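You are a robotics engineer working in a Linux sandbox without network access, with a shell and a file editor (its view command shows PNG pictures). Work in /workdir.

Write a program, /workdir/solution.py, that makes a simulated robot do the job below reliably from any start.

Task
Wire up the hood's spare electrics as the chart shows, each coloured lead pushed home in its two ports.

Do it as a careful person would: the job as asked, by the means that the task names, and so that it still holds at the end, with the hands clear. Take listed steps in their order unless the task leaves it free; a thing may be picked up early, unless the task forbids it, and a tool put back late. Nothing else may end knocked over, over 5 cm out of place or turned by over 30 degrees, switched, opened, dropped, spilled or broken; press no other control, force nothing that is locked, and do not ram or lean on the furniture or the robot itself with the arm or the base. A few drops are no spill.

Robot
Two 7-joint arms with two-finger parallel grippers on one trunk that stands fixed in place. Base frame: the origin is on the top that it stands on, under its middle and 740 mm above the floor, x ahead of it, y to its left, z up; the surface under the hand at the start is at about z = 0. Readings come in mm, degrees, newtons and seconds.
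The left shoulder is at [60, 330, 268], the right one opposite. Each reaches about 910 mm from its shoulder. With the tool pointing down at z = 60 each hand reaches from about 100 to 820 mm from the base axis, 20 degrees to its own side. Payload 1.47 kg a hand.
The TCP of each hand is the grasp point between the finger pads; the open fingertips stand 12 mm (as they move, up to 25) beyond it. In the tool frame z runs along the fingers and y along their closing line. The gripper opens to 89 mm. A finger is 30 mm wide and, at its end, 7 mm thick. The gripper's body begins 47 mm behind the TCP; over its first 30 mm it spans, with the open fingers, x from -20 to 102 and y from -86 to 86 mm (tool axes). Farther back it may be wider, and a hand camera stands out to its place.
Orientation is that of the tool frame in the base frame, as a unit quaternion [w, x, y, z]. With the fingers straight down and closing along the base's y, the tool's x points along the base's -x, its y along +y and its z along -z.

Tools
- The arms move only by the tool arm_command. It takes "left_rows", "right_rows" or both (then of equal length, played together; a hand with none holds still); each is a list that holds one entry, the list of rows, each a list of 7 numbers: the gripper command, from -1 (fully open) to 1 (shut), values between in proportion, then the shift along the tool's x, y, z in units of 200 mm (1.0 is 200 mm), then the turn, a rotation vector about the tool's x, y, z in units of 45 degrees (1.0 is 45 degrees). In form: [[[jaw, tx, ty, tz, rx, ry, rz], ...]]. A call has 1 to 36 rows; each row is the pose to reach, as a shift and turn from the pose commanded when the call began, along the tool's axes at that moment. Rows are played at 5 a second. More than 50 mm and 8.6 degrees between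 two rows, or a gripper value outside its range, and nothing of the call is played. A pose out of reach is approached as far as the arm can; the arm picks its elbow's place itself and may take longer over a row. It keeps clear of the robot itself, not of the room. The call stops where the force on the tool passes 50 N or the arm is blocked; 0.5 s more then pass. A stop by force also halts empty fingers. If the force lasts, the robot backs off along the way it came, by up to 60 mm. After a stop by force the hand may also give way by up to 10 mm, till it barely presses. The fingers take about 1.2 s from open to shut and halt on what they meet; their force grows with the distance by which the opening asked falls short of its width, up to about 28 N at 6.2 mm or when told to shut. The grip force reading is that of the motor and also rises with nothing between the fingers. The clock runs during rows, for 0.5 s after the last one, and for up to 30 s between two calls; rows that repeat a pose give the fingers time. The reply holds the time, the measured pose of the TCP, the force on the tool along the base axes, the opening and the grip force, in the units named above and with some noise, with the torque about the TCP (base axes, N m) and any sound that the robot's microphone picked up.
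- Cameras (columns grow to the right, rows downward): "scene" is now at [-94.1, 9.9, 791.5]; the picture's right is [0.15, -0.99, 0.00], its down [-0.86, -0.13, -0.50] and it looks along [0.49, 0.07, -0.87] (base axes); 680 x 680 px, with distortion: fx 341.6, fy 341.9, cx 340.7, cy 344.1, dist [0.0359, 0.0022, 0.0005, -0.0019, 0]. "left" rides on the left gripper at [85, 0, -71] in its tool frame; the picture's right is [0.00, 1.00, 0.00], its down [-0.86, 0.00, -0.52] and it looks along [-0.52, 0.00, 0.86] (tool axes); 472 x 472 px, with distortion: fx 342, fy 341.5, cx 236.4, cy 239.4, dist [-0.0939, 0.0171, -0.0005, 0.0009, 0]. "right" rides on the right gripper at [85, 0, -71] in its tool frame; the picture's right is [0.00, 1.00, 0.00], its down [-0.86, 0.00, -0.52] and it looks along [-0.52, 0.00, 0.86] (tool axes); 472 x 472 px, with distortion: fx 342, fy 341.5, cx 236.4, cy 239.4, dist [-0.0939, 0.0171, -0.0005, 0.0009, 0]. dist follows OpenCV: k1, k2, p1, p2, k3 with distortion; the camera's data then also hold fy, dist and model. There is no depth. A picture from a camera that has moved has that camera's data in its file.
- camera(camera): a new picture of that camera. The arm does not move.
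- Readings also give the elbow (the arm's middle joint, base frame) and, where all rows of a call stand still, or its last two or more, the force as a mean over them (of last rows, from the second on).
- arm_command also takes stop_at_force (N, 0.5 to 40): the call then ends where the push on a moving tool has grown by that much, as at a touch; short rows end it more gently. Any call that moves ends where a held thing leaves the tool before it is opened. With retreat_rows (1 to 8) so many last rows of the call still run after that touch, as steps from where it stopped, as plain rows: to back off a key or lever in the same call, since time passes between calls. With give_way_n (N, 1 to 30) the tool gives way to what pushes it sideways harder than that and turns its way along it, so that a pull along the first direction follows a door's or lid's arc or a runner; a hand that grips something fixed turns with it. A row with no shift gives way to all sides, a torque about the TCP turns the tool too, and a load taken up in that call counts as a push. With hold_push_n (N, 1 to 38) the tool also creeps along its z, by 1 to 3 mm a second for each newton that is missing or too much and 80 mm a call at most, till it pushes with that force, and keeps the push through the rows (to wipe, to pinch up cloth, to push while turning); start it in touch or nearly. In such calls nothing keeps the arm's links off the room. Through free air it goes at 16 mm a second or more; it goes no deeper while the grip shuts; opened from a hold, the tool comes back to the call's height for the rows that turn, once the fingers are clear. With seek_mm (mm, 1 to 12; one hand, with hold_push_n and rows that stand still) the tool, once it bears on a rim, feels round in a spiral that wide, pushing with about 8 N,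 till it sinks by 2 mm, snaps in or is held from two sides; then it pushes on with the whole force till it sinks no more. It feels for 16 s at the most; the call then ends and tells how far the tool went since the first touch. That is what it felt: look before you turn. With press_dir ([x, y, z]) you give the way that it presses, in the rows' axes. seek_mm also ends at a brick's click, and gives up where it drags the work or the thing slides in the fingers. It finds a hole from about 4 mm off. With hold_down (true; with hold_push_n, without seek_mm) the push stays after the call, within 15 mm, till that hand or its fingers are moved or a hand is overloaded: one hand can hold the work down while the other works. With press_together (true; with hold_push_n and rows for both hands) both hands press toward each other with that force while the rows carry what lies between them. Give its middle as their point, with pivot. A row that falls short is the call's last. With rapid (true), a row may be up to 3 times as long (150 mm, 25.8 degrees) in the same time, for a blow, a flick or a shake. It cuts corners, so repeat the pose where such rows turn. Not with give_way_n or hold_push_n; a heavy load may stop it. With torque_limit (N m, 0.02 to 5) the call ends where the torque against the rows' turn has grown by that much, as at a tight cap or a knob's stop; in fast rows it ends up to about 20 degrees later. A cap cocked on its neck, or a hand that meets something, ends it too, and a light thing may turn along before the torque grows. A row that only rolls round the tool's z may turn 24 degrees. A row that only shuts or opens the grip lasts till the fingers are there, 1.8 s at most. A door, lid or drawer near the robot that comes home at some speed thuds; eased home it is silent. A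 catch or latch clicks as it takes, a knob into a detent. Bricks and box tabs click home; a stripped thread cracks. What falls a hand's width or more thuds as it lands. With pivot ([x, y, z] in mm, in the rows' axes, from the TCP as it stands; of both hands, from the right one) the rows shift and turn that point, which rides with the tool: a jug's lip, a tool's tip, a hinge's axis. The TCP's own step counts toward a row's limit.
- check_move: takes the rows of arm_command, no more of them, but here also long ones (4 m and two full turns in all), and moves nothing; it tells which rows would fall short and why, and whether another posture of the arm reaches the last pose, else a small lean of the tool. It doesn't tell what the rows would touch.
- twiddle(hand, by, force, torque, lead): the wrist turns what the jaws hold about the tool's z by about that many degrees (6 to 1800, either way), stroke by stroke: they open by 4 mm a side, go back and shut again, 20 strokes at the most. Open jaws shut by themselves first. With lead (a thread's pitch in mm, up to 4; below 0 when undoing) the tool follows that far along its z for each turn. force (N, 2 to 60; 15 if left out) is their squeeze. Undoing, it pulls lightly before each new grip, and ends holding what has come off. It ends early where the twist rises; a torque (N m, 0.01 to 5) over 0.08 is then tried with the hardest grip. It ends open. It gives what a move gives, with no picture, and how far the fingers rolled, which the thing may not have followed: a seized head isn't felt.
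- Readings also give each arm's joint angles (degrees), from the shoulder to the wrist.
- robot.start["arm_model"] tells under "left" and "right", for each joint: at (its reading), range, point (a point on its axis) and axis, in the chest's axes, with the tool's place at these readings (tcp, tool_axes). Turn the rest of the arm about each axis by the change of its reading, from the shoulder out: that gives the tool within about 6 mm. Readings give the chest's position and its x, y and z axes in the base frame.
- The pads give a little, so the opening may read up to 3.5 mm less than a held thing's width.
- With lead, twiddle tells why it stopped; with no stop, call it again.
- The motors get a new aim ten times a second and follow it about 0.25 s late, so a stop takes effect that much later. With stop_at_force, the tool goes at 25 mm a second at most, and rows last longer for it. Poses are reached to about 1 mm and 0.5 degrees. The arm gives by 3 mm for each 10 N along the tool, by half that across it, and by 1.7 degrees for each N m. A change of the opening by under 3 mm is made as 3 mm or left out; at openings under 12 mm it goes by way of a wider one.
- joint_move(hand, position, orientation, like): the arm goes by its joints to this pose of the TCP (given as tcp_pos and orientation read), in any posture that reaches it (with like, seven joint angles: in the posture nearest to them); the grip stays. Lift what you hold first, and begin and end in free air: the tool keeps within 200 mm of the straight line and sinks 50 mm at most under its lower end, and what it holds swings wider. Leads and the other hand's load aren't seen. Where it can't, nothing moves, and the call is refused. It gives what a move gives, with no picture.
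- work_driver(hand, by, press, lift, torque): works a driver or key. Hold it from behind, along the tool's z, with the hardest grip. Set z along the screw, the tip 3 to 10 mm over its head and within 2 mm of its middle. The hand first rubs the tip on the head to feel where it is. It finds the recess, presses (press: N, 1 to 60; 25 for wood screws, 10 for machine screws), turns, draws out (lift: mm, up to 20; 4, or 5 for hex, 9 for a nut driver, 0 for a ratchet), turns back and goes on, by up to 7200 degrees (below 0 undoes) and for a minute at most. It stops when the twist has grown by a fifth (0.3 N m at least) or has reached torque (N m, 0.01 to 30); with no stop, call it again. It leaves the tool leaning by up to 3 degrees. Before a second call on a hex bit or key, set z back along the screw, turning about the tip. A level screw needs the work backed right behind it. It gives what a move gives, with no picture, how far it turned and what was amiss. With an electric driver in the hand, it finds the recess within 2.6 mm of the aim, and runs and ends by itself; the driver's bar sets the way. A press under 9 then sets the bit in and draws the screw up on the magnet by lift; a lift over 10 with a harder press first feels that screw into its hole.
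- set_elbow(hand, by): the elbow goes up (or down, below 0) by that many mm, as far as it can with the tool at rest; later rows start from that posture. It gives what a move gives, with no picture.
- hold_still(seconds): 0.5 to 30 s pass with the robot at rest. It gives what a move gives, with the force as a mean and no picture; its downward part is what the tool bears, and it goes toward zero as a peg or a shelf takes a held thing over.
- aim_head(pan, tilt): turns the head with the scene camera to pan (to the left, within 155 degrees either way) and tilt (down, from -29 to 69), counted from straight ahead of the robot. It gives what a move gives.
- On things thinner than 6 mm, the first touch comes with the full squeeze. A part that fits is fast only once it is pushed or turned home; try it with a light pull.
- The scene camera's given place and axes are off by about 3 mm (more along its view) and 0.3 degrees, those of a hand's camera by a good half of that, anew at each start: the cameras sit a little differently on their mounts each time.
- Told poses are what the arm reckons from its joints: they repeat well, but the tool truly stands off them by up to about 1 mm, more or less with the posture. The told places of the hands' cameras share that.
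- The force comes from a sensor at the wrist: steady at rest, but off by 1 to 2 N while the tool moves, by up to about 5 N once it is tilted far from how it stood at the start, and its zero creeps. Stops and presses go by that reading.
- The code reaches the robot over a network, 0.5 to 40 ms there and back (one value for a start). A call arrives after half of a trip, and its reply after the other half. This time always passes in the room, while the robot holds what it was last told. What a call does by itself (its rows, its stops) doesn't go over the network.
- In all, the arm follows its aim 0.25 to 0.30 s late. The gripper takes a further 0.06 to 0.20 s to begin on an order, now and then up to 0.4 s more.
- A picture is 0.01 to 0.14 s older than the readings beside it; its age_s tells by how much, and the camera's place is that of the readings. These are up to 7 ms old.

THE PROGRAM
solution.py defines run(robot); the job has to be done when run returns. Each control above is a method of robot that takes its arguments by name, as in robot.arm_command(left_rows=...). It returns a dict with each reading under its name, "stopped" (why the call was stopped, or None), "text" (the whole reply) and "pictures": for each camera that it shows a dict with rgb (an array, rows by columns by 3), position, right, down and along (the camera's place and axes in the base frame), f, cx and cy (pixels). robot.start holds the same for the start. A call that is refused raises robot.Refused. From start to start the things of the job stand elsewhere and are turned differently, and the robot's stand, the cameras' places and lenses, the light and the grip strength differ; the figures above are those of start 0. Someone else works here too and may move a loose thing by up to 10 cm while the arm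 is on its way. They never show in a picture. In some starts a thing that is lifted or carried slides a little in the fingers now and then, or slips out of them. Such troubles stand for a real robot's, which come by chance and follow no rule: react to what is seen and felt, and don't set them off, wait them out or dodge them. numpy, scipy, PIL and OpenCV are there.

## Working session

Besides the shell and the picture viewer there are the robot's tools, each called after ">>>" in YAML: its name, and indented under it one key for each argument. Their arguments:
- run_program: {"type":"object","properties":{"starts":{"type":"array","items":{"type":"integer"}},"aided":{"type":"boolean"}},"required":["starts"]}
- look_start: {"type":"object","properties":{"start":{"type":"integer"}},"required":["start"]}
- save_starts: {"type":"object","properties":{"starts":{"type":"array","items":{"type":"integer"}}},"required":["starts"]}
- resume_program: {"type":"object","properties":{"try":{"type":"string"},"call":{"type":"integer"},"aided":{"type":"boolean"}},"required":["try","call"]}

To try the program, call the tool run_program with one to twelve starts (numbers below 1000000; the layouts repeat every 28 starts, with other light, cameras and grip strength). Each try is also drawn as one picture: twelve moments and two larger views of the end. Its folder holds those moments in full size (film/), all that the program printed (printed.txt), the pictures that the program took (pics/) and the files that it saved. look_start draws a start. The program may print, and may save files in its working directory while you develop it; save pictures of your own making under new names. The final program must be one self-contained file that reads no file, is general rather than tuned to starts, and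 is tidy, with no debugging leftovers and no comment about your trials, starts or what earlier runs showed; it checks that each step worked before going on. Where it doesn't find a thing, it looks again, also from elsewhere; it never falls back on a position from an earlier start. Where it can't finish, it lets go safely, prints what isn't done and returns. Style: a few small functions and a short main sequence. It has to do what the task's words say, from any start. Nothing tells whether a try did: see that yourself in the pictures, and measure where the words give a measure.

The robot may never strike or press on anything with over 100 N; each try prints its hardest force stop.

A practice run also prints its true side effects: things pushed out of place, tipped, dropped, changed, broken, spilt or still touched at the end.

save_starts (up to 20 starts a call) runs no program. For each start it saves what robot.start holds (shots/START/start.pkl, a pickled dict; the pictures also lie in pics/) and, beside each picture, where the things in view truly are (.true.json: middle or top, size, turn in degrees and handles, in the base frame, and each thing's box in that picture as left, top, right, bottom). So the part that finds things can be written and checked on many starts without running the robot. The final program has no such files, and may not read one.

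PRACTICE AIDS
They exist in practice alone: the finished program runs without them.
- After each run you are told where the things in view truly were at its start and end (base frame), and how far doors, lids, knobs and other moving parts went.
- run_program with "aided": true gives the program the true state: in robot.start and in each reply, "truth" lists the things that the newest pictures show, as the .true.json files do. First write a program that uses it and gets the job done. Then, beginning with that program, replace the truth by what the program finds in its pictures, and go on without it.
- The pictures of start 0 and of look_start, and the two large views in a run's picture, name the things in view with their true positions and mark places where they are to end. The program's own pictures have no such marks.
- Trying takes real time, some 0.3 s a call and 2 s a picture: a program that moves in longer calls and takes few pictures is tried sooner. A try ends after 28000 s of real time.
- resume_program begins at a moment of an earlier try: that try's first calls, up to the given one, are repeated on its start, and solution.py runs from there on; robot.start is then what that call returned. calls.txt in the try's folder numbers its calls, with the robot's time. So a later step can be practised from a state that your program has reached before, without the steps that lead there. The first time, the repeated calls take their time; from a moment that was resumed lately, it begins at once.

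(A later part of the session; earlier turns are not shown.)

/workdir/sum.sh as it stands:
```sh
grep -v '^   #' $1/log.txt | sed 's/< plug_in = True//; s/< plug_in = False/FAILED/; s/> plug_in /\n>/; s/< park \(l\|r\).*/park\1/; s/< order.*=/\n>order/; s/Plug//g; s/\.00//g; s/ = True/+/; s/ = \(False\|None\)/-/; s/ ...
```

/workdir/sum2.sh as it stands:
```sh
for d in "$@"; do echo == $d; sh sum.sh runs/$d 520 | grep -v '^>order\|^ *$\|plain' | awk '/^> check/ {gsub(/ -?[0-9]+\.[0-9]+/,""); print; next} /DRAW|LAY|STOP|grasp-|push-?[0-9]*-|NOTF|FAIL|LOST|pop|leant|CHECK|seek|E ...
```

```bash
cd /workdir; sh sum2.sh 030_start226 030_start227 030_start228 030_start230 030_start233 030_start236 030_start242 030_start243 030_start247 030_start251 030_start260 030_start266 | cut -c1-400 | head -150
```

```text
== 030_start226
> purple v7 ((-45,299 y-9) (-41,335 y-9 s0.80)) LAY40#130 lgrasp+ v8 C2@-111,304:1->(F(-220,180 y0) F(-220,0 y0) 460) v9 ((-211,16 y-57)) rgrasp+ push15+ 
> purple v12 ((-205,138 y-23)) DRAW#194 lgrasp+ pop push235+s ->((-220,30 y0 s1)) v15 ((-204,50 y-70)) rgrasp+ push15+(seek#244) 
> brown v19 ((-145,128 y23 s0.73)) DRAW#272 lgrasp+ pop push360+ ->((-220,180 y0 s1)) v20 ((-180,202 y-85)) lgrasp+ push105+ 
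> yellow v27 ((-39,-223 y0) (-39,-188 y-1 s0.83)) rgrasp+ push-135+ 
> yellow v28 ((-39,-224 y-17)) rgrasp+ push-325+ 
> red v29 ((-49,-25 y-24) (-67,-57 y-20 s0.82)) rgrasp+ push-105+ 
> red v30 ((-43,-26 y15)) rgrasp+ push-265+s 
> white v31 ((-96,-106 y-8) (-105,-141 y-7 s0.68)) rgrasp+ push-45+ 
> white NOTFOUND OWNPORT -1.75 inf -2.5 inf inf DRAW#521 rgrasp+ pop push-205+ ->((-220,0 y0 s1)) v43 ((-214,-23 y106)) rgrasp+ push-45+ 
> black v46 ((-112,-257 y12 s0.76) (-105,-291 y13 s0.73)) LAY40#573 rgrasp+ v47 C2@-143,-301:2->(F(-220,-30 y40) F(-220,120 y40) 460) v48 ((-217,-33 y34)) rgrasp+ push-75+s 
> black v52 ((-164,181 y58)) DRAW#638 rgrasp+ pop push-295+ ->((-220,-30 y0 s1)) v55 ((-209,-30 y96)) rgrasp+ push-75+ 
> orange v58 ((-146,-337 y6) (-142,-373 y6 s0.80)) rgrasp+ push-235+s 
> orange v59 ((-127,-380 y-59)) rgrasp+ push-15+ 
> check lgrasp+ press360+ lgrasp+ press330+ lgrasp+ press300+ lgrasp+ press235+ lgrasp+ press205+ lgrasp+ press135+ lgrasp+ press105+ lgrasp+ press75+ lgrasp+ press45+ lgrasp+ press15+ lgrasp+ press-15+ rgrasp+ press-45+ rgrasp+ press-75+ rgrasp+ press-105+ rgrasp+ press-135+ rgrasp+ press-205+ rgrasp+ press-235+ rgrasp+ press-265+ rgrasp+ press-295+ rgrasp+ press-325+ real 2149 s 
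== 030_start227
> yellow v15 ((-119,-183 y-9) (-124,-218 y-9 s0.85)) rgrasp+ push-135+ 
> yellow v16 ((-115,-231 y-40)) rgrasp+ push-325+ 
> black v17 ((-43,-279 y5) (-44,-243 y6 s0.81)) rgrasp+ push-295+ 
> black v18 ((-26,-240 y-14)) rgrasp+ push-75+ 
> red v19 ((-65,-7 y-6) (-69,-43 y-6 s0.82)) rgrasp+ push-105+ 
> red v20 ((-59,-6 y25)) rgrasp+ push-265+s 
> white v21 ((-129,-138 y-22) (-116,-105 y-22 s0.84)) rgrasp+ push-45+ 
> white v22 ((-127,-142 y-53 s0.72)) B+24:26 rgrasp+ push-205+s 
> orange v23 ((-110,-378 y-63) (-80,-354 y-64 s0.81)) rgrasp+ push-235+ 
> orange v24 ((-113,-372 y-67)) rgrasp+ push-15+s 
> check lgrasp+ press360+ lgrasp+ press330+ lgrasp+ press300+ lgrasp+ press235+ lgrasp+ press205+ lgrasp+ press135+ lgrasp+ press105+ lgrasp+ press75+ lgrasp+ press45+ lgrasp+ press15+ lgrasp+ press-15+ rgrasp+ press-45+ rgrasp+ press-75+ rgrasp+ press-105+ rgrasp+ press-135+ rgrasp+ press-205+ rgrasp+ press-235+ rgrasp+ press-265+ rgrasp+ press-295+ rgrasp+ press-325+ real 1580 s 
== 030_start228
> pink v5 ((-44,125 y-35) (-67,99 y-40 s0.89)) LAY40#86 lgrasp+ v6 C2@-102,130:2->(F(-220,60 y0) F(-220,240 y0) 460) v7 ((-214,60 y-0)) rgrasp+ push75+ 
> purple v14 ((-127,268 y-5)) DRAW#186 lgrasp+ pop push15+ ->((-220,210 y0 s1)) v15 ((-245,260 y86)) lgrasp+ push235+ 
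> blue v21 ((-110,10 y-52)) DRAW#300 rgrasp+ pop push330+ ->((-220,150 y0 s1)) v22 ((-204,157 y-91)) B+24:22 rgrasp+ push135+ 
> black v27 ((-84,-279 y12 s0.76) (-92,-254 y19 s0.71)) rgrasp+ push-295+s 
> black v28 ((-71,-233 y24 s0.76)) DRAW#380 rgrasp+ pop push-75+ ->((-220,120 y0 s1)) v29 ((-211,185 y99)) rgrasp+ push-295+ 
> yellow v32 ((-73,-214 y4) (-79,-180 y4 s0.84)) rgrasp+ push-135+ 
> yellow v33 ((-21,-230 y0)) rgrasp+ push-325+ 
> white v34 ((-108,-107 y6) (-108,-146 y5 s0.70)) B+0:20 rgrasp+ push-45+ 
> white v46 ((-348,-195 y84 s0.69)) DRAW#544 rgrasp+ pop push-205+ ->((-220,30 y0 s1)) v47 ((-206,5 y103)) rgrasp+ push-45+ 
> red v50 ((-103,-30 y3)) rgrasp+ push-105+s 
> red v54 ((-99,-65 y27 s0.76)) DRAW#624 lgrasp+ pop push-105+ ->((-220,90 y0 s1)) v55 ((-210,66 y106)) rgrasp+ push-265+s 
> orange v58 ((-58,-361 y-5) (-58,-328 y3 s0.75)) B+24:29 rgrasp+ push-235+s 
> orange v59 ((-69,-361 y-37)) rgrasp+ push-15+ 
> check lgrasp+ press360+ lgrasp+ press330+ lgrasp+ press300+ lgrasp+ press235+ lgrasp+ press205+ lgrasp+ press135+ lgrasp+ press105+ lgrasp+ press75+ lgrasp+ press45+ lgrasp+ press15+ rgrasp+ press-15+ rgrasp+ press-45+ rgrasp+ press-75+ rgrasp+ press-105+ rgrasp+ press-135+ rgrasp+ press-205+ rgrasp+ press-235+ rgrasp+ press-265+ rgrasp+ press-295+ rgrasp+ press-325+ real 2130 s 
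== 030_start230
> brown v7 ((-120,199 y4 s0.67)) LAY40#119 rgrasp+ v8 C2@-237,220f:10->(F(-220,30 y0) F(-220,-150 y0) 460) v10 ((-160,-27 y-16)) lgrasp+ push105+ 
> green v19 ((-168,248 y135) (-115,231 y69 s0.67)) LAY40#251 v21 none B+0:42 lgrasp+ push300+s 
> green v23 ((-119,232 y74)) DRAW#285 lgrasp+ pop push300+ ->((-220,60 y0 s1)) v24 ((-196,54 y-61)) B+24:39 lgrasp+ push45+ 
> yellow v29 ((-104,-214 y-5) (-102,-178 y-7 s0.86)) rgrasp+ push-135+ 
> yellow v34 ((-24,-236 y-2)) rgrasp+ push-325+ 
> red v35 ((-44,-56 y8) (-48,-23 y10 s0.85)) rgrasp+ push-105+s 
> red v36 ((-40,-52 y38)) DRAW#427 rgrasp+ pop push-265+ ->((-220,-90 y0 s1)) v37 ((-209,-106 y111)) rgrasp+ push-105+ 
> white v40 ((-66,-81 y38) (-39,-118 y29 s0.82)) B+0:27 rgrasp+ push-45+ 
> white v41 ((-34,-115 y34)) DRAW#504 rgrasp+ pop push-205+ ->((-220,-30 y0 s1)) v42 ((-250,-61 y123)) lgrasp+ push-45+ 
> orange v45 ((-84,-344 y-5) (-86,-379 y-4 s0.83)) rgrasp+ push-235+ 
> orange v46 ((-82,-379 y-41)) rgrasp+ push-15+ 
> black v47 ((-139,-285 y-1) (-138,-248 y-2 s0.72)) B+24:29 rgrasp+ push-295+s 
> black v48 ((-132,-222 y52)) rgrasp+ push-75+ 
> check lgrasp+ press360+ lgrasp+ press330+ lgrasp+ press300+ lgrasp+ press235+ lgrasp+ press205+ lgrasp+ press135+ lgrasp+ press105+ lgrasp+ press75+ lgrasp+ press45+ lgrasp+ press15+ lgrasp+ press-15+ lgrasp+ press-45+ lgrasp+ press-75+ lgrasp+ press-105+ lgrasp+ press-135+ rgrasp+ press-205+ rgrasp+ press-235+ rgrasp+ press-265+ rgrasp+ press-295+ rgrasp+ press-325+ real 1933 s 
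== 030_start233
> green v12 ((-45,359 y50)) DRAW#232 lgrasp+ pop push300+ ->((-220,120 y0 s1)) v13 ((-206,137 y-91)) B+24:42 lgrasp+ push45+ 
> white v18 ((-80,-98 y4) (-78,-134 y4 s0.85)) B+0:15 rgrasp+ push-45+ 
> white v19 ((-71,-136 y-26)) rgrasp+ push-205+s 
> yellow v20 ((-134,-214 y-10) (-128,-179 y-11 s0.81)) rgrasp+ push-325+ 
> yellow v21 ((-149,-170 y26 s0.76)) B+24:27 rgrasp+ push-135+s 
> black v22 ((-30,-265 y0 s0.76) (-35,-230 y-7 s0.72)) rgrasp+ push-295+ 
> black v23 ((-32,-227 y-7 s0.72)) DRAW#394 rgrasp+ pop push-295+s ->((-220,-30 y0 s1)) v24 ((-200,-52 y93)) rgrasp+ push-75+s 
> red v27 ((-71,-25 y10) (-62,-60 y10 s0.83)) rgrasp+ push-105+ 
> red v28 ((-45,-66 y37)) DRAW#465 rgrasp+ pop push-265+ ->((-220,-30 y0 s1)) v29 ((-200,-58 y98)) rgrasp+ push-105+ 
> orange v32 ((-95,-357 y28) (-79,-388 y29 s0.82)) rgrasp+ push-235+s 
> orange v33 ((-66,-386 y-40)) rgrasp+ push-15+ 
> check lgrasp+ press360+ lgrasp+ press330+ lgrasp+ press300+ lgrasp+ press235+ lgrasp+ press205+ lgrasp+ press135+ lgrasp+ press105+ lgrasp+ press75+ lgrasp+ press45+ lgrasp+ press15+ lgrasp+ press-15+ rgrasp+ press-45+ rgrasp+ press-75+ rgrasp+ press-105+ rgrasp+ press-135+ rgrasp+ press-205+ rgrasp+ press-235+ rgrasp+ press-265+ rgrasp+ press-295+ rgrasp+ press-325+ real 1780 s 
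== 030_start236
> green v9 ((-99,325 y76)) LAY40#167 lgrasp+ v10 C4@-112,230:7->(F(-220,180 y0) F(-220,-0 y0) 460) v11 ((-223,42 y-86)) rgrasp+ push45+ 
> green v15 ((-170,107 y-23)) DRAW#234 rgrasp+ pop push300+ ->((-220,120 y0 s1)) v18 ((-226,103 y-82)) rgrasp+ push45+ 
> blue v22 ((-82,46 y-35 s0.74)) DRAW#305 rgrasp+ pop push330+ ->((-220,150 y0 s1)) v23 ((-214,176 y-104)) rgrasp+ push135+ 
> yellow v28 ((-121,-219 y-3) (-119,-184 y-3 s0.85)) rgrasp+ push-135+ 
> yellow v29 ((-107,-231 y-43)) rgrasp+ push-325+ 
> white v30 ((-105,-137 y11) (-112,-102 y11 s0.87)) rgrasp+ push-45+ 
> white v31 ((-95,-142 y-36 s0.74)) B+24:25 rgrasp+ push-205+s 
> black v32 ((-106,-263 y-9 s0.79) (-114,-298 y-10 s0.68)) LAY40#442 rgrasp+ v33 C2@-168,-290:2->(F(-220,-0 y40) F(-250,150 y40) 460) v34 ((-233,26 y87)) rgrasp+ push-75+ 
> black v37 ((-242,125 y82)) rgrasp+ push-295+s 
> red v40 ((-123,-53 y-0) (-124,-18 y4 s0.84)) B+24:21 rgrasp+ push-105+ 
> red v41 ((-119,-2 y52)) rgrasp+ push-265+ 
> orange v42 ((-66,-347 y-4) (-68,-382 y-4 s0.80)) rgrasp+ push-235+s 
> orange v43 ((-66,-381 y-38)) rgrasp+ push-15+s 
> check lgrasp+ press360+ lgrasp+ press330+ lgrasp+ press300+ lgrasp+ press235+ lgrasp+ press205+ lgrasp+ press135+ lgrasp+ press105+ lgrasp+ press75+ lgrasp+ press45+ lgrasp+ press15+ lgrasp+ press-15+ rgrasp+ press-45+ rgrasp+ press-75+ rgrasp+ press-105+ rgrasp+ press-135+ rgrasp+ press-205+ rgrasp+ press-235+ rgrasp+ press-265+ rgrasp+ press-295+ rgrasp+ press-325+ real 1906 s 
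== 030_start242
> yellow v15 ((-114,-176 y-10) (-119,-212 y-9 s0.85)) rgrasp+ push-135+ 
> yellow v16 ((-106,-225 y-45)) rgrasp+ push-325+ 
> white v17 ((-89,-137 y1) (-89,-101 y1 s0.85)) rgrasp+ push-45+ 
> white v18 ((-83,-140 y-32 s0.72)) B+24:28 rgrasp+ push-205+ 
> red v19 ((-80,-16 y0) (-80,-51 y1 s0.71)) rgrasp+ push-105+ 
> red v20 ((-63,-60 y25)) DRAW#367 rgrasp+ pop push-105+ ->((-220,90 y0 s1)) v21 ((-205,61 y104)) rgrasp+ push-265+ 
> black v24 ((-162,-287 y8) (-183,-249 y-5 s0.76)) rgrasp+ push-295+ 
> black v25 ((-179,-246 y-11 s0.71)) B+24:34 rgrasp+ push-75+ 
> orange v26 ((-230,-385 y-71)) B+0:25 rgrasp+ push-235+ 
> orange v27 ((-144,-238 y-72)) DRAW#473 rgrasp+ pop push-15+ ->((-220,180 y0 s1)) v28 ((-204,155 y64)) B+24:22 rgrasp+ push-235+ 
> check lgrasp+ press360+ lgrasp+ press330+ lgrasp+ press300+ lgrasp+ press235+ lgrasp+ press205+ lgrasp+ press135+ lgrasp+ press105+ lgrasp+ press75+ rgrasp+ press45+ rgrasp+ press15+ rgrasp+ press-15+ rgrasp+ press-45+ rgrasp+ press-75+ rgrasp+ press-105+ rgrasp+ press-135+ rgrasp+ press-205+ rgrasp+ press-235+ rgrasp+ press-265+ rgrasp+ press-295+ rgrasp+ press-325+ real 1779 s 
== 030_start243
> pink v8 ((-99,166 y42)) DRAW#153 lgrasp+ pop push205+ ->((-250,60 y0 s1)) v9 ((-240,79 y-120)) rgrasp+ push75+ 
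> purple v13 ((-54,307 y12)) DRAW#230 lgrasp+ pop push15+s ->((-220,210 y0 s1)) v15 ((-211,285 y102)) lgrasp+ push235+ 
> yellow v22 ((-76,-207 y3) (-78,-171 y3 s0.89)) rgrasp+ push-135+ 
> yellow v23 ((-67,-212 y-26)) rgrasp+ push-325+ 
> white v24 ((-95,-99 y-8) (-100,-135 y-9 s0.81)) rgrasp+ push-45+ 
> white v25 ((-94,-140 y-40 s0.79)) B+24:22 rgrasp+ push-205+s 
> black v26 ((-60,-261 y7) (-56,-297 y6 s0.81)) rgrasp+ push-75+ 
> black NOTFOUND OWNPORT -0.75 inf inf inf 0.25 DRAW#490 rgrasp+ pop push-75+s ->((-220,120 y0 s1)) v38 ((-208,93 y109)) rgrasp+ push-295+ 
> red v41 ((-94,-9 y-9) (-97,-42 y-13 s0.81)) B+24:28 rgrasp+ push-105+s 
> red v42 ((-91,1 y41)) rgrasp+ push-265+ 
> orange v43 ((-132,-389 y5) (-135,-353 y5 s0.83)) rgrasp+ push-235+s 
> orange v44 ((-120,-393 y-58)) rgrasp+ push-15+ 
> check lgrasp+ press360+ lgrasp+ press330+ lgrasp+ press300+ lgrasp+ press235+ lgrasp+ press205+ lgrasp+ press135+ lgrasp+ press105+ lgrasp+ press75+ lgrasp+ press45+ lgrasp+ press15+ rgrasp+ press-15+ rgrasp+ press-45+ rgrasp+ press-75+ rgrasp+ press-105+ rgrasp+ press-135+ rgrasp+ press-205+ rgrasp+ press-235+ rgrasp+ press-265+ rgrasp+ press-295+ rgrasp+ press-325+ real 1966 s 
== 030_start247
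> blue v6 ((-40,79 y-34 s0.75)) DRAW#102 lgrasp+ pop push330+ ->((-220,150 y0 s1)) v7 ((-204,170 y-106)) B+0:18 lgrasp+ push135+ 
> brown v11 ((-49,206 y-10 s0.67)) DRAW#175 lgrasp+ pop push360+ ->((-220,180 y0 s1)) v13 ((-213,96 y-104)) rgrasp+ push105+ 
> purple v21 ((-42,231 y21 s0.67)) DRAW#272 lgrasp+ pop push15+ ->((-220,210 y0 s1)) v22 ((-212,271 y97)) lgrasp+ push235+ 
> yellow v29 ((-87,-226 y-0) (-86,-191 y-2 s0.86)) rgrasp+ push-135+ 
> yellow v30 ((-80,-231 y-35)) rgrasp+ push-325+ 
> white v31 ((-73,-107 y-23 s0.77) (-87,-140 y-25 s0.73)) rgrasp+ push-45+s 
> white v32 ((-88,-139 y-38 s0.65)) B+24:25 rgrasp+ push-205+s 
> black v33 ((-44,-258 y8) (-41,-294 y7 s0.78)) rgrasp+ push-295+s 
> black v34 ((-37,-253 y0)) rgrasp+ push-75+ 
> red v35 ((-121,1 y-0) (-122,-35 y-4 s0.81)) rgrasp+ push-105+ 
> red v36 ((-107,10 y50)) rgrasp+ push-265+ 
> orange v37 ((-104,-373 y33) (-124,-343 y33 s0.81)) rgrasp+ push-235+s 
> orange v38 ((-83,-374 y-43)) rgrasp+ push-15+ 
> check lgrasp+ press360+ lgrasp+ press330+ lgrasp+ press300+ lgrasp+ press235+ lgrasp+ press205+ lgrasp+ press135+ lgrasp+ press105+ lgrasp+ press75+ lgrasp+ press45+ lgrasp+ press15+ rgrasp+ press-15+ rgrasp+ press-45+ rgrasp+ press-75+ rgrasp+ press-105+ rgrasp+ press-135+ rgrasp+ press-205+ rgrasp+ press-235+ rgrasp+ press-265+ rgrasp+ press-295+ rgrasp+ press-325+ real 1856 s 
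== 030_start251
> brown v8 ((-39,222 y5)) DRAW#151 lgrasp+ pop push360+ ->((-220,180 y0 s1)) v9 ((-160,181 y-64)) B+24:19 lgrasp+ push105+s 
> purple v12 ((-110,240 y87) (-96,247 y-122 s0.60)) LAY40#200 rgrasp+ v13 C8@-163,76:15->(F(-220,180 y0) F(-220,0 y0) 460) v15 ((-194,127 y-79)) LAY55#236 rgrasp+ v18 C5@-224,128:1->(F(-220,90 y0) F(-220,-90 y0) 460) v19 ((-240,95 y-11)) TILT15 rgrasp+ push15+ 
> white v30 ((-80,-100 y23) (-65,-133 y23 s0.87)) rgrasp+ push-45+ 
> white v31 ((-56,-133 y-18)) rgrasp+ push-205+ 
> black v32 ((-85,-292 y4) (-70,-260 y4 s0.81)) B+0:19 rgrasp+ push-295+ 
> black v33 ((-59,-248 y5)) B+0:18 rgrasp+ push-75+ 
> yellow v34 ((-82,-218 y15) (-86,-182 y20 s0.74)) B+0:22 rgrasp+ push-325+s 
> yellow v35 ((-88,-183 y40 s0.75)) DRAW#472 rgrasp+ pop push-135+ ->((-220,60 y0 s1)) v37 ((-203,145 y98)) B+24:55 rgrasp+ push-325+s 
> red v40 ((-78,-21 y13) (-69,-57 y12 s0.67)) B+0:36 rgrasp+ STOP10#540 v41 ((-83,-62 y17) (-91,-29 y27 s0.84)) B+0:53 rgrasp+ push-105+s 
> red v46 ((-91,-24 y37)) rgrasp+ push-265+ 
> orange v49 ((-140,-354 y36) (-119,-383 y36 s0.83)) rgrasp+ push-235+ 
> orange v50 ((-93,-386 y-47)) rgrasp+ push-15+ 
> check lgrasp+ press360+ lgrasp+ press330+ lgrasp+ press300+ lgrasp+ press235+ lgrasp+ press205+ lgrasp+ press135+ lgrasp+ press105+ lgrasp+ press75+ lgrasp+ press45+ lgrasp+ press15+ lgrasp+ press-15+ rgrasp+ press-45+ rgrasp+ press-75+ rgrasp+ press-105+ rgrasp+ press-135+ rgrasp+ press-205+ rgrasp+ press-235+ rgrasp+ press-265+ rgrasp+ press-295+ rgrasp+ press-325+ real 2054 s 
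== 030_start260
> blue v6 ((-32,72 y-6)) lgrasp+ ELBOW#110 off 133 push330+s 
> brown v7 ((-99,213 y6 s0.66)) LAY40#122 rgrasp+ v8 C2@-159,206:1->(F(-220,-180 y-40) F(-250,-330 y-40) 460) v9 ((-202,-187 y-53)) rgrasp+ push105+ 
> pink v17 ((-141,117 y-12 s0.60)) LAY40#214 lgrasp+ v18 C2@-247,145:1->(F(-220,-0 y-40) F(-220,-180 y-40) 230) v19 ((-177,-52 y-9)) B+24:19 rgrasp+ push75+s 
> green v26 ((-57,429 y38)) DRAW#332 rgrasp+ pop push300+ ->((-220,60 y0 s1)) v27 ((-210,85 y-104)) rgrasp+ push45+ 
> white v32 ((-46,-100 y-17) (-62,-132 y-18 s0.84)) lgrasp+ push-45+ 
> white v33 ((-56,-137 y-15)) rgrasp+ push-205+ 
> yellow v34 ((-157,-117 y0) (-156,-154 y0 s0.75)) LAY40#437 rgrasp+ v35 C2@-199,-156:2->(F(-220,-120 y0) F(-250,-270 y0) 460) v36 ((-221,-125 y29)) rgrasp+ push-135+ 
> yellow v39 ((-236,-264 y-112)) DRAW#497 rgrasp+ pop push-325+ ->((-220,-150 y0 s1)) v43 ((-232,-55 y94)) rgrasp+ push-135+ 
> red v46 ((-22,-1 y17) (-43,33 y50 s0.79)) LAY40#554 rgrasp+ v47 C2@-139,-52:2->(F(-220,-120 y0) F(-250,-270 y0) 460) v48 ((-208,-299 y-60)) rgrasp+ push-265+ 
```

```bash
cd /workdir; sed -n 1,380p core.py
```

```text
"""Wires the hood's units as their chart shows. Lengths are in mm, angles in degrees, forces in N."""
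from collections import namedtuple
from itertools import combinations, islice, permutations, product

import cv2
import numpy as np
from numpy.linalg import norm
from scipy import optimize
from scipy.spatial.transform import Rotation

# The board of units, measured ahead of its face and left of the switch unit's middle.
PORTS = np.r_[360, 330, 300, 235, 205, 135:-136:-30, -205:-326:-30].astype(float)
PORT_Z, BOX_TOP, BENCH = 42., 72., 600.
MAT, WOOD = (100, 117, 108), (115, 88, 55)
TOPS = [(0, 85, -350, 385, (70, 62, 52)), (0, 85, 275, 385, (190, 190, 188)),
        (48, 73, 331, 372, (165, 38, 35)), (0, 85, 179, 261, (175, 172, 138)),
        (0, 85, -160, 160, (115, 118, 130)), (42, 79, -99, 100, (180, 180, 175)),
        (0, 85, -350, -180, (48, 50, 54))]

# Each lead's colour as the chart prints it, and its tone (see tone) against the mat.
INKS = dict(green=(70, 130, 80), purple=(100, 60, 150), brown=(115, 85, 65), pink=(235, 150, 185),
            blue=(50, 90, 175), red=(195, 45, 50), white=(235, 235, 235), yellow=(235, 205, 60),
            black=(45, 45, 48), orange=(230, 125, 55))
TONES = dict(green=(-.18, -.39, -.37), purple=(-.12, .4, .59), brown=(-.36, .36, -.21), pink=(.25, .49, .17),
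             blue=(-.17, -.27, .48), red=(-.31, 1., .02), white=(.5, .12, .04), yellow=(.02, .26, -.98),
             black=(-.8, .09, .04), orange=(-.18, .61, -.62))
NEUTRAL, SURE, DOUBTFUL = ('white', 'black'), .6, .48
PLUG_RADIUS, PLUG_HALF, CORD_RADIUS, LEAD_LENGTH, FLUSH, ON_TIP = 6., 12., 1.6, 400., 1.4, 19.

# The hand: the open finger's outline (tool x, z), its working opening and the TCP's working heights.
FINGER = np.array([(-14.3, -24), (-14.3, 10.4), (14.2, 10.4), (25.7, -.9), (25.7, -25)])
OUTLINE = np.array([(18, 45), (18, -45), (-30, 60), (-30, -60), (-105, 45), (-105, -45)])
OPENING, GRIP_BACK = 22., 9.
TOUCH_Z, GRIP_Z, SKIM_Z, CARRY_Z, CLEAR_Z, LOOK_Z, SURVEY_Z, HANG_Z = 25.2, 28.5, 38., 92., 170., 180., 270., 430.
UP, ARM_BASES = np.array([0., 0., 1.]), np.array([(60., 330., 0.), (60., -330., 0.)])

# A loose plug as it was seen, and a way to take hold of a lead: where the fingers shut, the half width of what is
# there, how high over the mat they stay, from how far behind they come, and how the tool is turned and tilted.
Plug = namedtuple('Plug', 'middle yaw score tilt', defaults=(0,))
Hold = namedtuple('Hold', 'grip radius clearance run_up flip tilt', defaults=(0, 0, 0))


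class Stuck(Exception):
    """A step that could not be done."""


# ---------------------------------------------------------------- geometry

def first(items):
    return items[0]


def heading(yaw):
    return np.array([np.cos(np.radians(yaw)), np.sin(np.radians(yaw)), 0.])


def bearing(vector):
    return np.degrees(np.arctan2(vector[1], vector[0]))


def wrap(angle):
    return (angle + 180) % 360 - 180


class Frame:
    """Level axes on the bench: ahead along yaw, left and up."""

    def __init__(self, origin, yaw):
        self.origin, self.yaw = np.array([origin[0], origin[1], 0.]), yaw
        self.axes = np.array([heading(yaw), heading(yaw + 90), UP])

    def at(self, ahead, left=0., up=0.):
        return self.origin + np.stack(np.broadcast_arrays(ahead, left, up), -1) @ self.axes

    def local(self, point):
        return (point - self.origin) @ self.axes.T

    def pose(self, ahead, left, up, pitch=0.):
        """The tool there, fingers down and pitched forward, its camera behind it."""
        return self.at(ahead, left, up), Rotation.from_euler('ZY', [self.yaw, 180 - pitch], degrees=True)


def at_height(pose, up):
    return np.r_[pose[0][:2], up], pose[1]


def raised(pose):
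    return at_height(pose, max(pose[0][2], CLEAR_Z))


def swung(pose, pivot, turn):
    turn = Rotation.from_rotvec(turn, degrees=True)
    return pivot + turn.apply(pose[0] - pivot), turn * pose[1]


def steps_along(start, path, pace):
    """The poses of a path, cut into steps that the arm takes in one row each."""
    steps = []
    for (p, r), (goal, facing) in zip([start, *path], path):
        turn = (r.inv() * facing).as_rotvec()
        count = int(max(norm(goal - p) / pace, np.degrees(norm(turn)) / 8.4)) + 1
        steps += [(p + k * (goal - p), r * Rotation.from_rotvec(k * turn)) for k in np.arange(1, count + 1) / count]
    return steps


def polish(misfit, start, steps):
    simplex = start + np.eye(len(start) + 1, len(start), -1) * steps
    return optimize.minimize(misfit, start, method='Nelder-Mead',
                             options=dict(initial_simplex=simplex, xatol=.05, fatol=1e-4))


# ---------------------------------------------------------------- pictures

def camera_axes(pic):
    return np.array([pic['right'], pic['down'], pic['along']])


def project(pic, points):
    x, y, z = np.moveaxis((points - pic['position']) @ camera_axes(pic).T, -1, 0)
    z = np.maximum(z, .4 * np.hypot(x, y) + 1e-6)
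    x, y = x / z, y / z
    k1, k2, p1, p2, k3 = pic['dist']
    r2 = x * x + y * y
    gain = 1 + r2 * (k1 + r2 * (k2 + r2 * k3))
    return np.stack([pic['cx'] + pic['f'] * (x * gain + 2 * p1 * x * y + p2 * (r2 + 2 * x * x)),
                     pic['cy'] + pic['fy'] * (y * gain + 2 * p2 * x * y + p1 * (r2 + 2 * y * y))], -1)


def sample(pic, image, points, outside=np.nan):
    """What an image taken like pic shows at a grid of points in the room."""
    pixels = project(pic, points).astype(np.float32)
    return cv2.remap(image, pixels[..., 0], pixels[..., 1], cv2.INTER_LINEAR, borderValue=(outside,) * 4)


def soften(image, width):
    return cv2.GaussianBlur(image, (0, 0), width)


def log_colour(rgb):
    return np.log(np.asarray(rgb, np.float32) + 12)


def tone(rgb, ground):
    """Lightness, redness and blueness of a colour against the ground that it lies on."""
    r, g, b = np.moveaxis(np.log((rgb / ground + .1) / 1.1), -1, 0)
    return np.stack([(r + g + b) / 3, r - g, b - g], -1).astype(np.float32)


def camera_error(pic, position, rotation, width):
    """How far a hand camera sits off its told place, in its own axes, from the open fingers' outline."""
    edge = np.diff(FINGER, axis=0)[:, None]
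    along = FINGER[:-1, None] + np.linspace(.2, .8, 15)[:, None] * edge
    outward = edge[..., ::-1] * (-1, 1) / norm(edge, axis=-1, keepdims=True)
    xz = np.array([along + outward, along - outward]).reshape(2, -1, 2)
    points = np.concatenate([np.insert(xz, 1, y, -1) for y in (width / 2, -width / 2)], 1)
    points = position + points @ rotation.as_matrix().T

    def misfit(error):
        outside, inside = sample(pic, grey, points - error @ camera_axes(pic))
        return np.nanmean(inside - outside)

    error = np.zeros(3)
    for blur in (4, 1.2):
        grey = soften(log_colour(pic['rgb']).mean(-1), blur)
        error = polish(misfit, error, 1).x
    return error


# ---------------------------------------------------------------- the board and its chart

def board_model():
    """Points on the units' tops and faces and on the mat before them, with their colours."""
    rows = [(a, BOX_TOP) for a in range(2, 85, 4)] + [(0, z) for z in range(16, 70, 8)]
    rows += [(-3, 9)] + [(a, 0) for a in range(-26, -10, 4)]
    ahead, left, up = points = np.array([np.broadcast_arrays(a, np.arange(-368., 405, 4), z)
                                         for a, z in rows]).swapaxes(0, 1)
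    colours = np.where(up[..., None] == 9, WOOD, MAT)
    for near, far, rightmost, leftmost, colour in TOPS:
        colours[(ahead >= near) & (ahead < far) & (left >= rightmost) & (left < leftmost) & (up > 12)] = colour
    return points, log_colour(colours)


def match_board(pic):
    """The board's frame in a picture of the head camera, and how well the board matches there."""
    def detail(image):
        image = image + 2 * (image - image.mean(-1, keepdims=True))
        return image - cv2.blur(image, (41, 41))

    def rough(yaw):
        turned = Frame((0, 0), yaw)
        view = detail(sample(pic, image, turned.at(ahead, left, BOX_TOP), 4.5))
        match = cv2.matchTemplate(view, model[points[2, :, 0] == BOX_TOP], cv2.TM_CCOEFF_NORMED)
        _, score, _, (j, i) = cv2.minMaxLoc(match)
        return score, *turned.at(ahead[i, j] - points[0, 0, 0], left[i, j] - points[1, 0, 0])[:2], yaw

    def misfit(x):
        view = detail(sample(pic, image, Frame(x, x[2]).at(*points), 4.5))
        return -np.corrcoef(view.ravel(), model.ravel())[0, 1]

    points, colours = board_model()
    model, image = detail(colours), log_colour(pic['rgb'])
    ahead, left = np.mgrid[100:800:4., -800:800:4.]
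    fit = polish(misfit, np.array(max(map(rough, np.arange(-90, 90, 3.)))[1:]), (12, 8, 2))
    return Frame(fit.x, fit.x[2]), -fit.fun


def match_ports(board, pics, turn):
    """The board's frame, turned by no more than turn, that fits the row of port holes, and the share that fit."""
    def moved(x):
        return Frame(board.at(x[0], x[1]), board.yaw + np.clip(x[2], -turn, turn))

    def holes(x):
        points = moved(x).at(0, PORTS[None], PORT_Z)
        return np.concatenate([sample(pic, dark, points)[0] for pic, dark in zip(pics, spots)])

    def misfit(x):
        return -np.nansum(holes(x))

    greys = [log_colour(pic['rgb']).mean(-1) for pic in pics]
    spots = [np.tanh(8 * (soften(grey, 4) - soften(grey, 2))) for grey in greys]
    best = polish(misfit, min(np.mgrid[-14:15:2, -10:11:2, -1.5:1.6:.5].reshape(3, -1).T, key=misfit), (1, 1, .2)).x
    seen = holes(best)
    return moved(best), np.mean(seen[np.isfinite(seen)] > .25)


def match_chart(pic, board):
    """Each colour's two ports, from the coloured dots under the chart's port names; None if unclear."""
    def reading(row, start, scale):
        cost = unlike[row, np.round(start + scale * (PORTS[0] - PORTS)).astype(int)]
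        colours = optimize.linear_sum_assignment(cost.repeat(2, 1))[1] // 2
        return cost[:, colours].trace(), colours, cost[:, colours]

    height, left = np.mgrid[30:-50:-1., 290:-290:-1.]
    view = sample(pic, pic['rgb'], board.at(218 + .342 * height, left, 275 + .94 * height), 0)
    paper = cv2.morphologyEx(cv2.blur(view, (3, 3)), cv2.MORPH_CLOSE, np.ones((41, 41))) + 1.
    ink = tone(cv2.blur(view, (3, 7)), paper)
    unlike = norm((ink[:, :, None] - tone(np.array(list(INKS.values())), 235.)) * (.7, 1, 1), axis=-1)
    _, colours, cost = min((reading(row, start, scale) for row in range(10, 70, 3) for start in range(30, 190)
                            for scale in np.linspace(.525, .545, 5)), key=first)
    dearer = cost - cost.diagonal()[:, None]
    if (dearer + dearer.T)[colours[:, None] != colours].min() > .1:
        return {name: list(PORTS[colours == k]) for k, name in enumerate(INKS)}


# ---------------------------------------------------------------- the leads on the mat

def mat_colour(rgb, known):
    """The bare mat's colour at every place of a view, under the light that falls there."""
    hue = tone(rgb, np.median(rgb[known], 0) + 1.)[..., 1:]
    plain = cv2.erode(np.float32(known & (norm(hue, axis=-1) < .25)), np.ones((3, 3)))[..., None]
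    filled = soften(rgb * plain, 12) / (soften(plain, 12)[..., None] + 1e-9)
    return cv2.medianBlur(np.where(plain > 0, rgb, filled).astype(np.uint8), 41) + 1.


def lead_shares(rgb, mat):
    """For every pixel, how likely it shows each lead and not the mat, a shadow or another lead's fringe."""
    tones = np.array(list(TONES.values()))
    ratios = 1.1 * np.exp(tones @ np.linalg.inv([[1 / 3, 1, 0], [1 / 3, -1, -1], [1 / 3, 0, 1]])) - .1
    expected = np.float32(mat[:, :, None] * ratios)
    expected = tone(expected / np.maximum(expected.max(-1, keepdims=True) / 255, 1), mat[:, :, None])
    expected = np.insert(expected, len(TONES), (-.15, 0, 0), 2)
    shading = [.35 if name in NEUTRAL else .15 for name in TONES] + [.25]
    seen = tone(rgb, mat)[:, :, None]
    off = seen - expected
    off[..., 0] = .35 * np.maximum(abs(off[..., 0]) - shading, 0)
    odds = np.exp(-45 * norm(off, axis=-1) / (.7 + norm(expected[..., 1:], axis=-1)))
    shares = np.float32(odds / odds.sum(-1, keepdims=True))[..., :-1]
    around = soften(shares * norm(seen * np.float32((.5, 1, 1)), axis=-1) ** 2, 1.5)
    return shares * (around == around.max(-1, keepdims=True))


class TopView:
    """A hand camera's picture laid flat at a height, a pixel to the millimetre, and sorted by colour."""

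    def __init__(self, pic, board, height=PLUG_RADIUS):
        self.board, self.eye, self.height = board, board.local(pic['position']), height
        rays = [(x, y, 1) for x in (-.72, .72) for y in (-.74, .08)] @ camera_axes(pic) @ board.axes.T
        corners = (self.eye + rays * (height - self.eye[2]) / rays[:, 2:])[:, :2]
        self.corner = corners.min(0)
        ahead, left = np.indices(np.ptp(corners, axis=0).astype(int)) + self.corner[:, None, None]
        points = board.at(ahead, left, height)
        column, row = np.moveaxis(project(pic, points), -1, 0)
        self.known = ((abs(row - 132) < 130) & (abs(column - 235.5) < 233) & (abs(left) < BENCH)
                      & ((ahead < -8 - height / 14) | (abs(left - 17) > 390)))
        self.rgb = sample(pic, soften(pic['rgb'], .7), points, 0)
        shares = lead_shares(self.rgb, mat_colour(self.rgb, self.known)) * self.known[..., None]
        self.leads, self.things = dict(zip(TONES, np.moveaxis(shares, -1, 0).copy())), shares.sum(-1)

    def cells(self, points):
        """The rows and columns at which points on or above the view's plane appear."""
        rays = self.board.local(points) - self.eye
        return self.eye[:2] + rays[..., :2] * np.maximum((self.height - self.eye[2]) / rays[..., 2:], 1) - self.corner

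    def at(self, image, points, outside=0.):
        cells = np.float32(self.cells(points))
        return cv2.remap(image, cells[..., 1], cells[..., 0], cv2.INTER_LINEAR, borderValue=outside)

    def shows(self, points):
        return self.at(np.float32(self.known), points).min() > .5

    def lead(self, colour):
        """The shares of one colour, filled in where other cords pass over it."""
        bridged = cv2.morphologyEx(self.leads[colour], cv2.MORPH_CLOSE, np.ones((11, 11)))
        return soften(np.minimum(bridged, self.leads[colour] + cv2.dilate(self.things - self.leads[colour], None)), .8)

    def likeness(self, image, frame, front=18):
        """How well a plug lying in this frame, seen from its cord up to front, explains an image."""
        along, across = np.mgrid[-34.:front, -10:11.]
        beyond = abs(across) - np.interp(along, [-24, -23, -13, -12, 12, 13], [1.6, 2.6, 4.3, 6, 6, -9])
        seen = self.at(image, frame.at(along, across))
        return seen[beyond <= 0].mean() - seen[beyond > 1].mean()

    def plugs(self, colour, ports=()):
        """The plugs of a colour that are wholly in view and not in these ports, the clearest first."""
        def misfit(x):
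            return -self.likeness(image, Frame(x, x[2]))

        image, found = self.lead(colour), []
        for port in ports:
            self.draw(image, self.board.at([0, -28], port, PORT_Z), 17, 0)
        blobs = cv2.blur(image, (9, 9)) - cv2.blur(image, (31, 31))
        for _ in range(6):
            _, strength, _, cell = cv2.minMaxLoc(blobs)
            if strength < .3:
                break
            spot = self.board.at(*(self.corner + cell[::-1]))
            guesses = (np.r_[(spot + shift * heading(yaw))[:2], yaw]
                       for yaw in range(0, 360, 10) for shift in range(-12, 13, 4))
            fit = polish(misfit, min(guesses, key=misfit), (2, 2, 5))
            plug = Plug(np.r_[fit.x[:2], 0], wrap(fit.x[2]), -fit.fun)
            cv2.circle(blobs, cell, 12, 0, -1)
            found += [plug] * int(plug.score > DOUBTFUL)
        found.sort(key=lambda plug: -plug.score)
        return [plug for k, plug in enumerate(found) if self.shows(Frame(*plug[:2]).at(*np.mgrid[-30:11:10, -3:4:6]))
                and not any(np.all(abs(Frame(*other[:2]).local(plug.middle)[:2]) < (30, 9)) for other in found[:k])]

    def stretches(self, colour):
        """Frames along a lead wherever it lies fairly straight, single or doubled, each with its half width there."""
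        cells = np.argwhere(self.leads[colour] > .4)
        for cell in cells[::40]:
            offsets = cells - cell
            (thin, long), axes = np.linalg.eigh(np.cov(offsets[norm(offsets, axis=1) < 28].T, bias=True))
            across, along = (offsets @ axes).T
            low, high = np.percentile(across[(abs(along) < 19) & (abs(across) < 15)], (2, 98))
            if long > 2 * thin + 50:
                middle = self.board.at(*(self.corner + cell + axes[:, 0] * (low + high) / 2))
                yield Frame(middle, self.board.yaw + bearing(axes[:, 1])), max((high - low) / 2, CORD_RADIUS)

    def draw(self, image, line, width, value):
        cv2.polylines(image, [np.int32(self.cells(np.array(line))[:, ::-1].round())], False, value, width)

    def area(self, image, frame, back, front, width, up=0.):
        """How much of an image lies in a strip along a frame."""
        return self.at(image, frame.at(*np.mgrid[-back:front, -width:width + 1.], up)).sum()

    def crowding(self, colour, hold, wired):
        """The area of other things in the fingers' way. On a plug they stay above the cords that lie on the mat."""
        on_plug, away, over = hold.clearance > CORD_RADIUS, np.ones_like(self.things), np.zeros_like(self.things)
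        for ends, width in ([-45, 0], 9), ([-3 if on_plug else -20, 26], int(2 * hold.radius + 6)):
            self.draw(away, hold.grip.at(ends), width, 0)
            self.draw(over, hold.grip.at(ends), width // 3, 1)
        rest = {name: share * np.maximum(away, over * (name != colour)) for name, share in self.leads.items()}
        things = sum(rest.values()) + np.float32(~self.known) / 15
        hanging = sum((rest[name] for name in wired), things * over)
        plugs = away * cv2.morphologyEx(self.things, cv2.MORPH_OPEN, np.ones((8, 8)))
        landing, width = Frame(hold.grip.at(-hold.run_up), hold.grip.yaw), 14 + hold.radius
        above = max(self.area(hanging, landing, 17, 20, width, up) for up in (0, 24, PORT_Z))
        below = self.area(plugs + hanging / 8 if on_plug else things, hold.grip, 17, 20, width)
        return above * (.5 if hold.run_up else 1) + below

    def gap(self, colour, port):
        """How far a plug of this colour stands out of a port; infinite if it is not in it."""
        image = self.lead(colour)
        score, gap = max((self.likeness(image, Frame(self.board.at(-PLUG_HALF - gap, port + side), self.board.yaw), -2), gap)
                         for gap in np.arange(-4, 14, .25) for side in range(-3, 4))
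        return gap if score > .35 else np.inf


# ---------------------------------------------------------------- the arms
```

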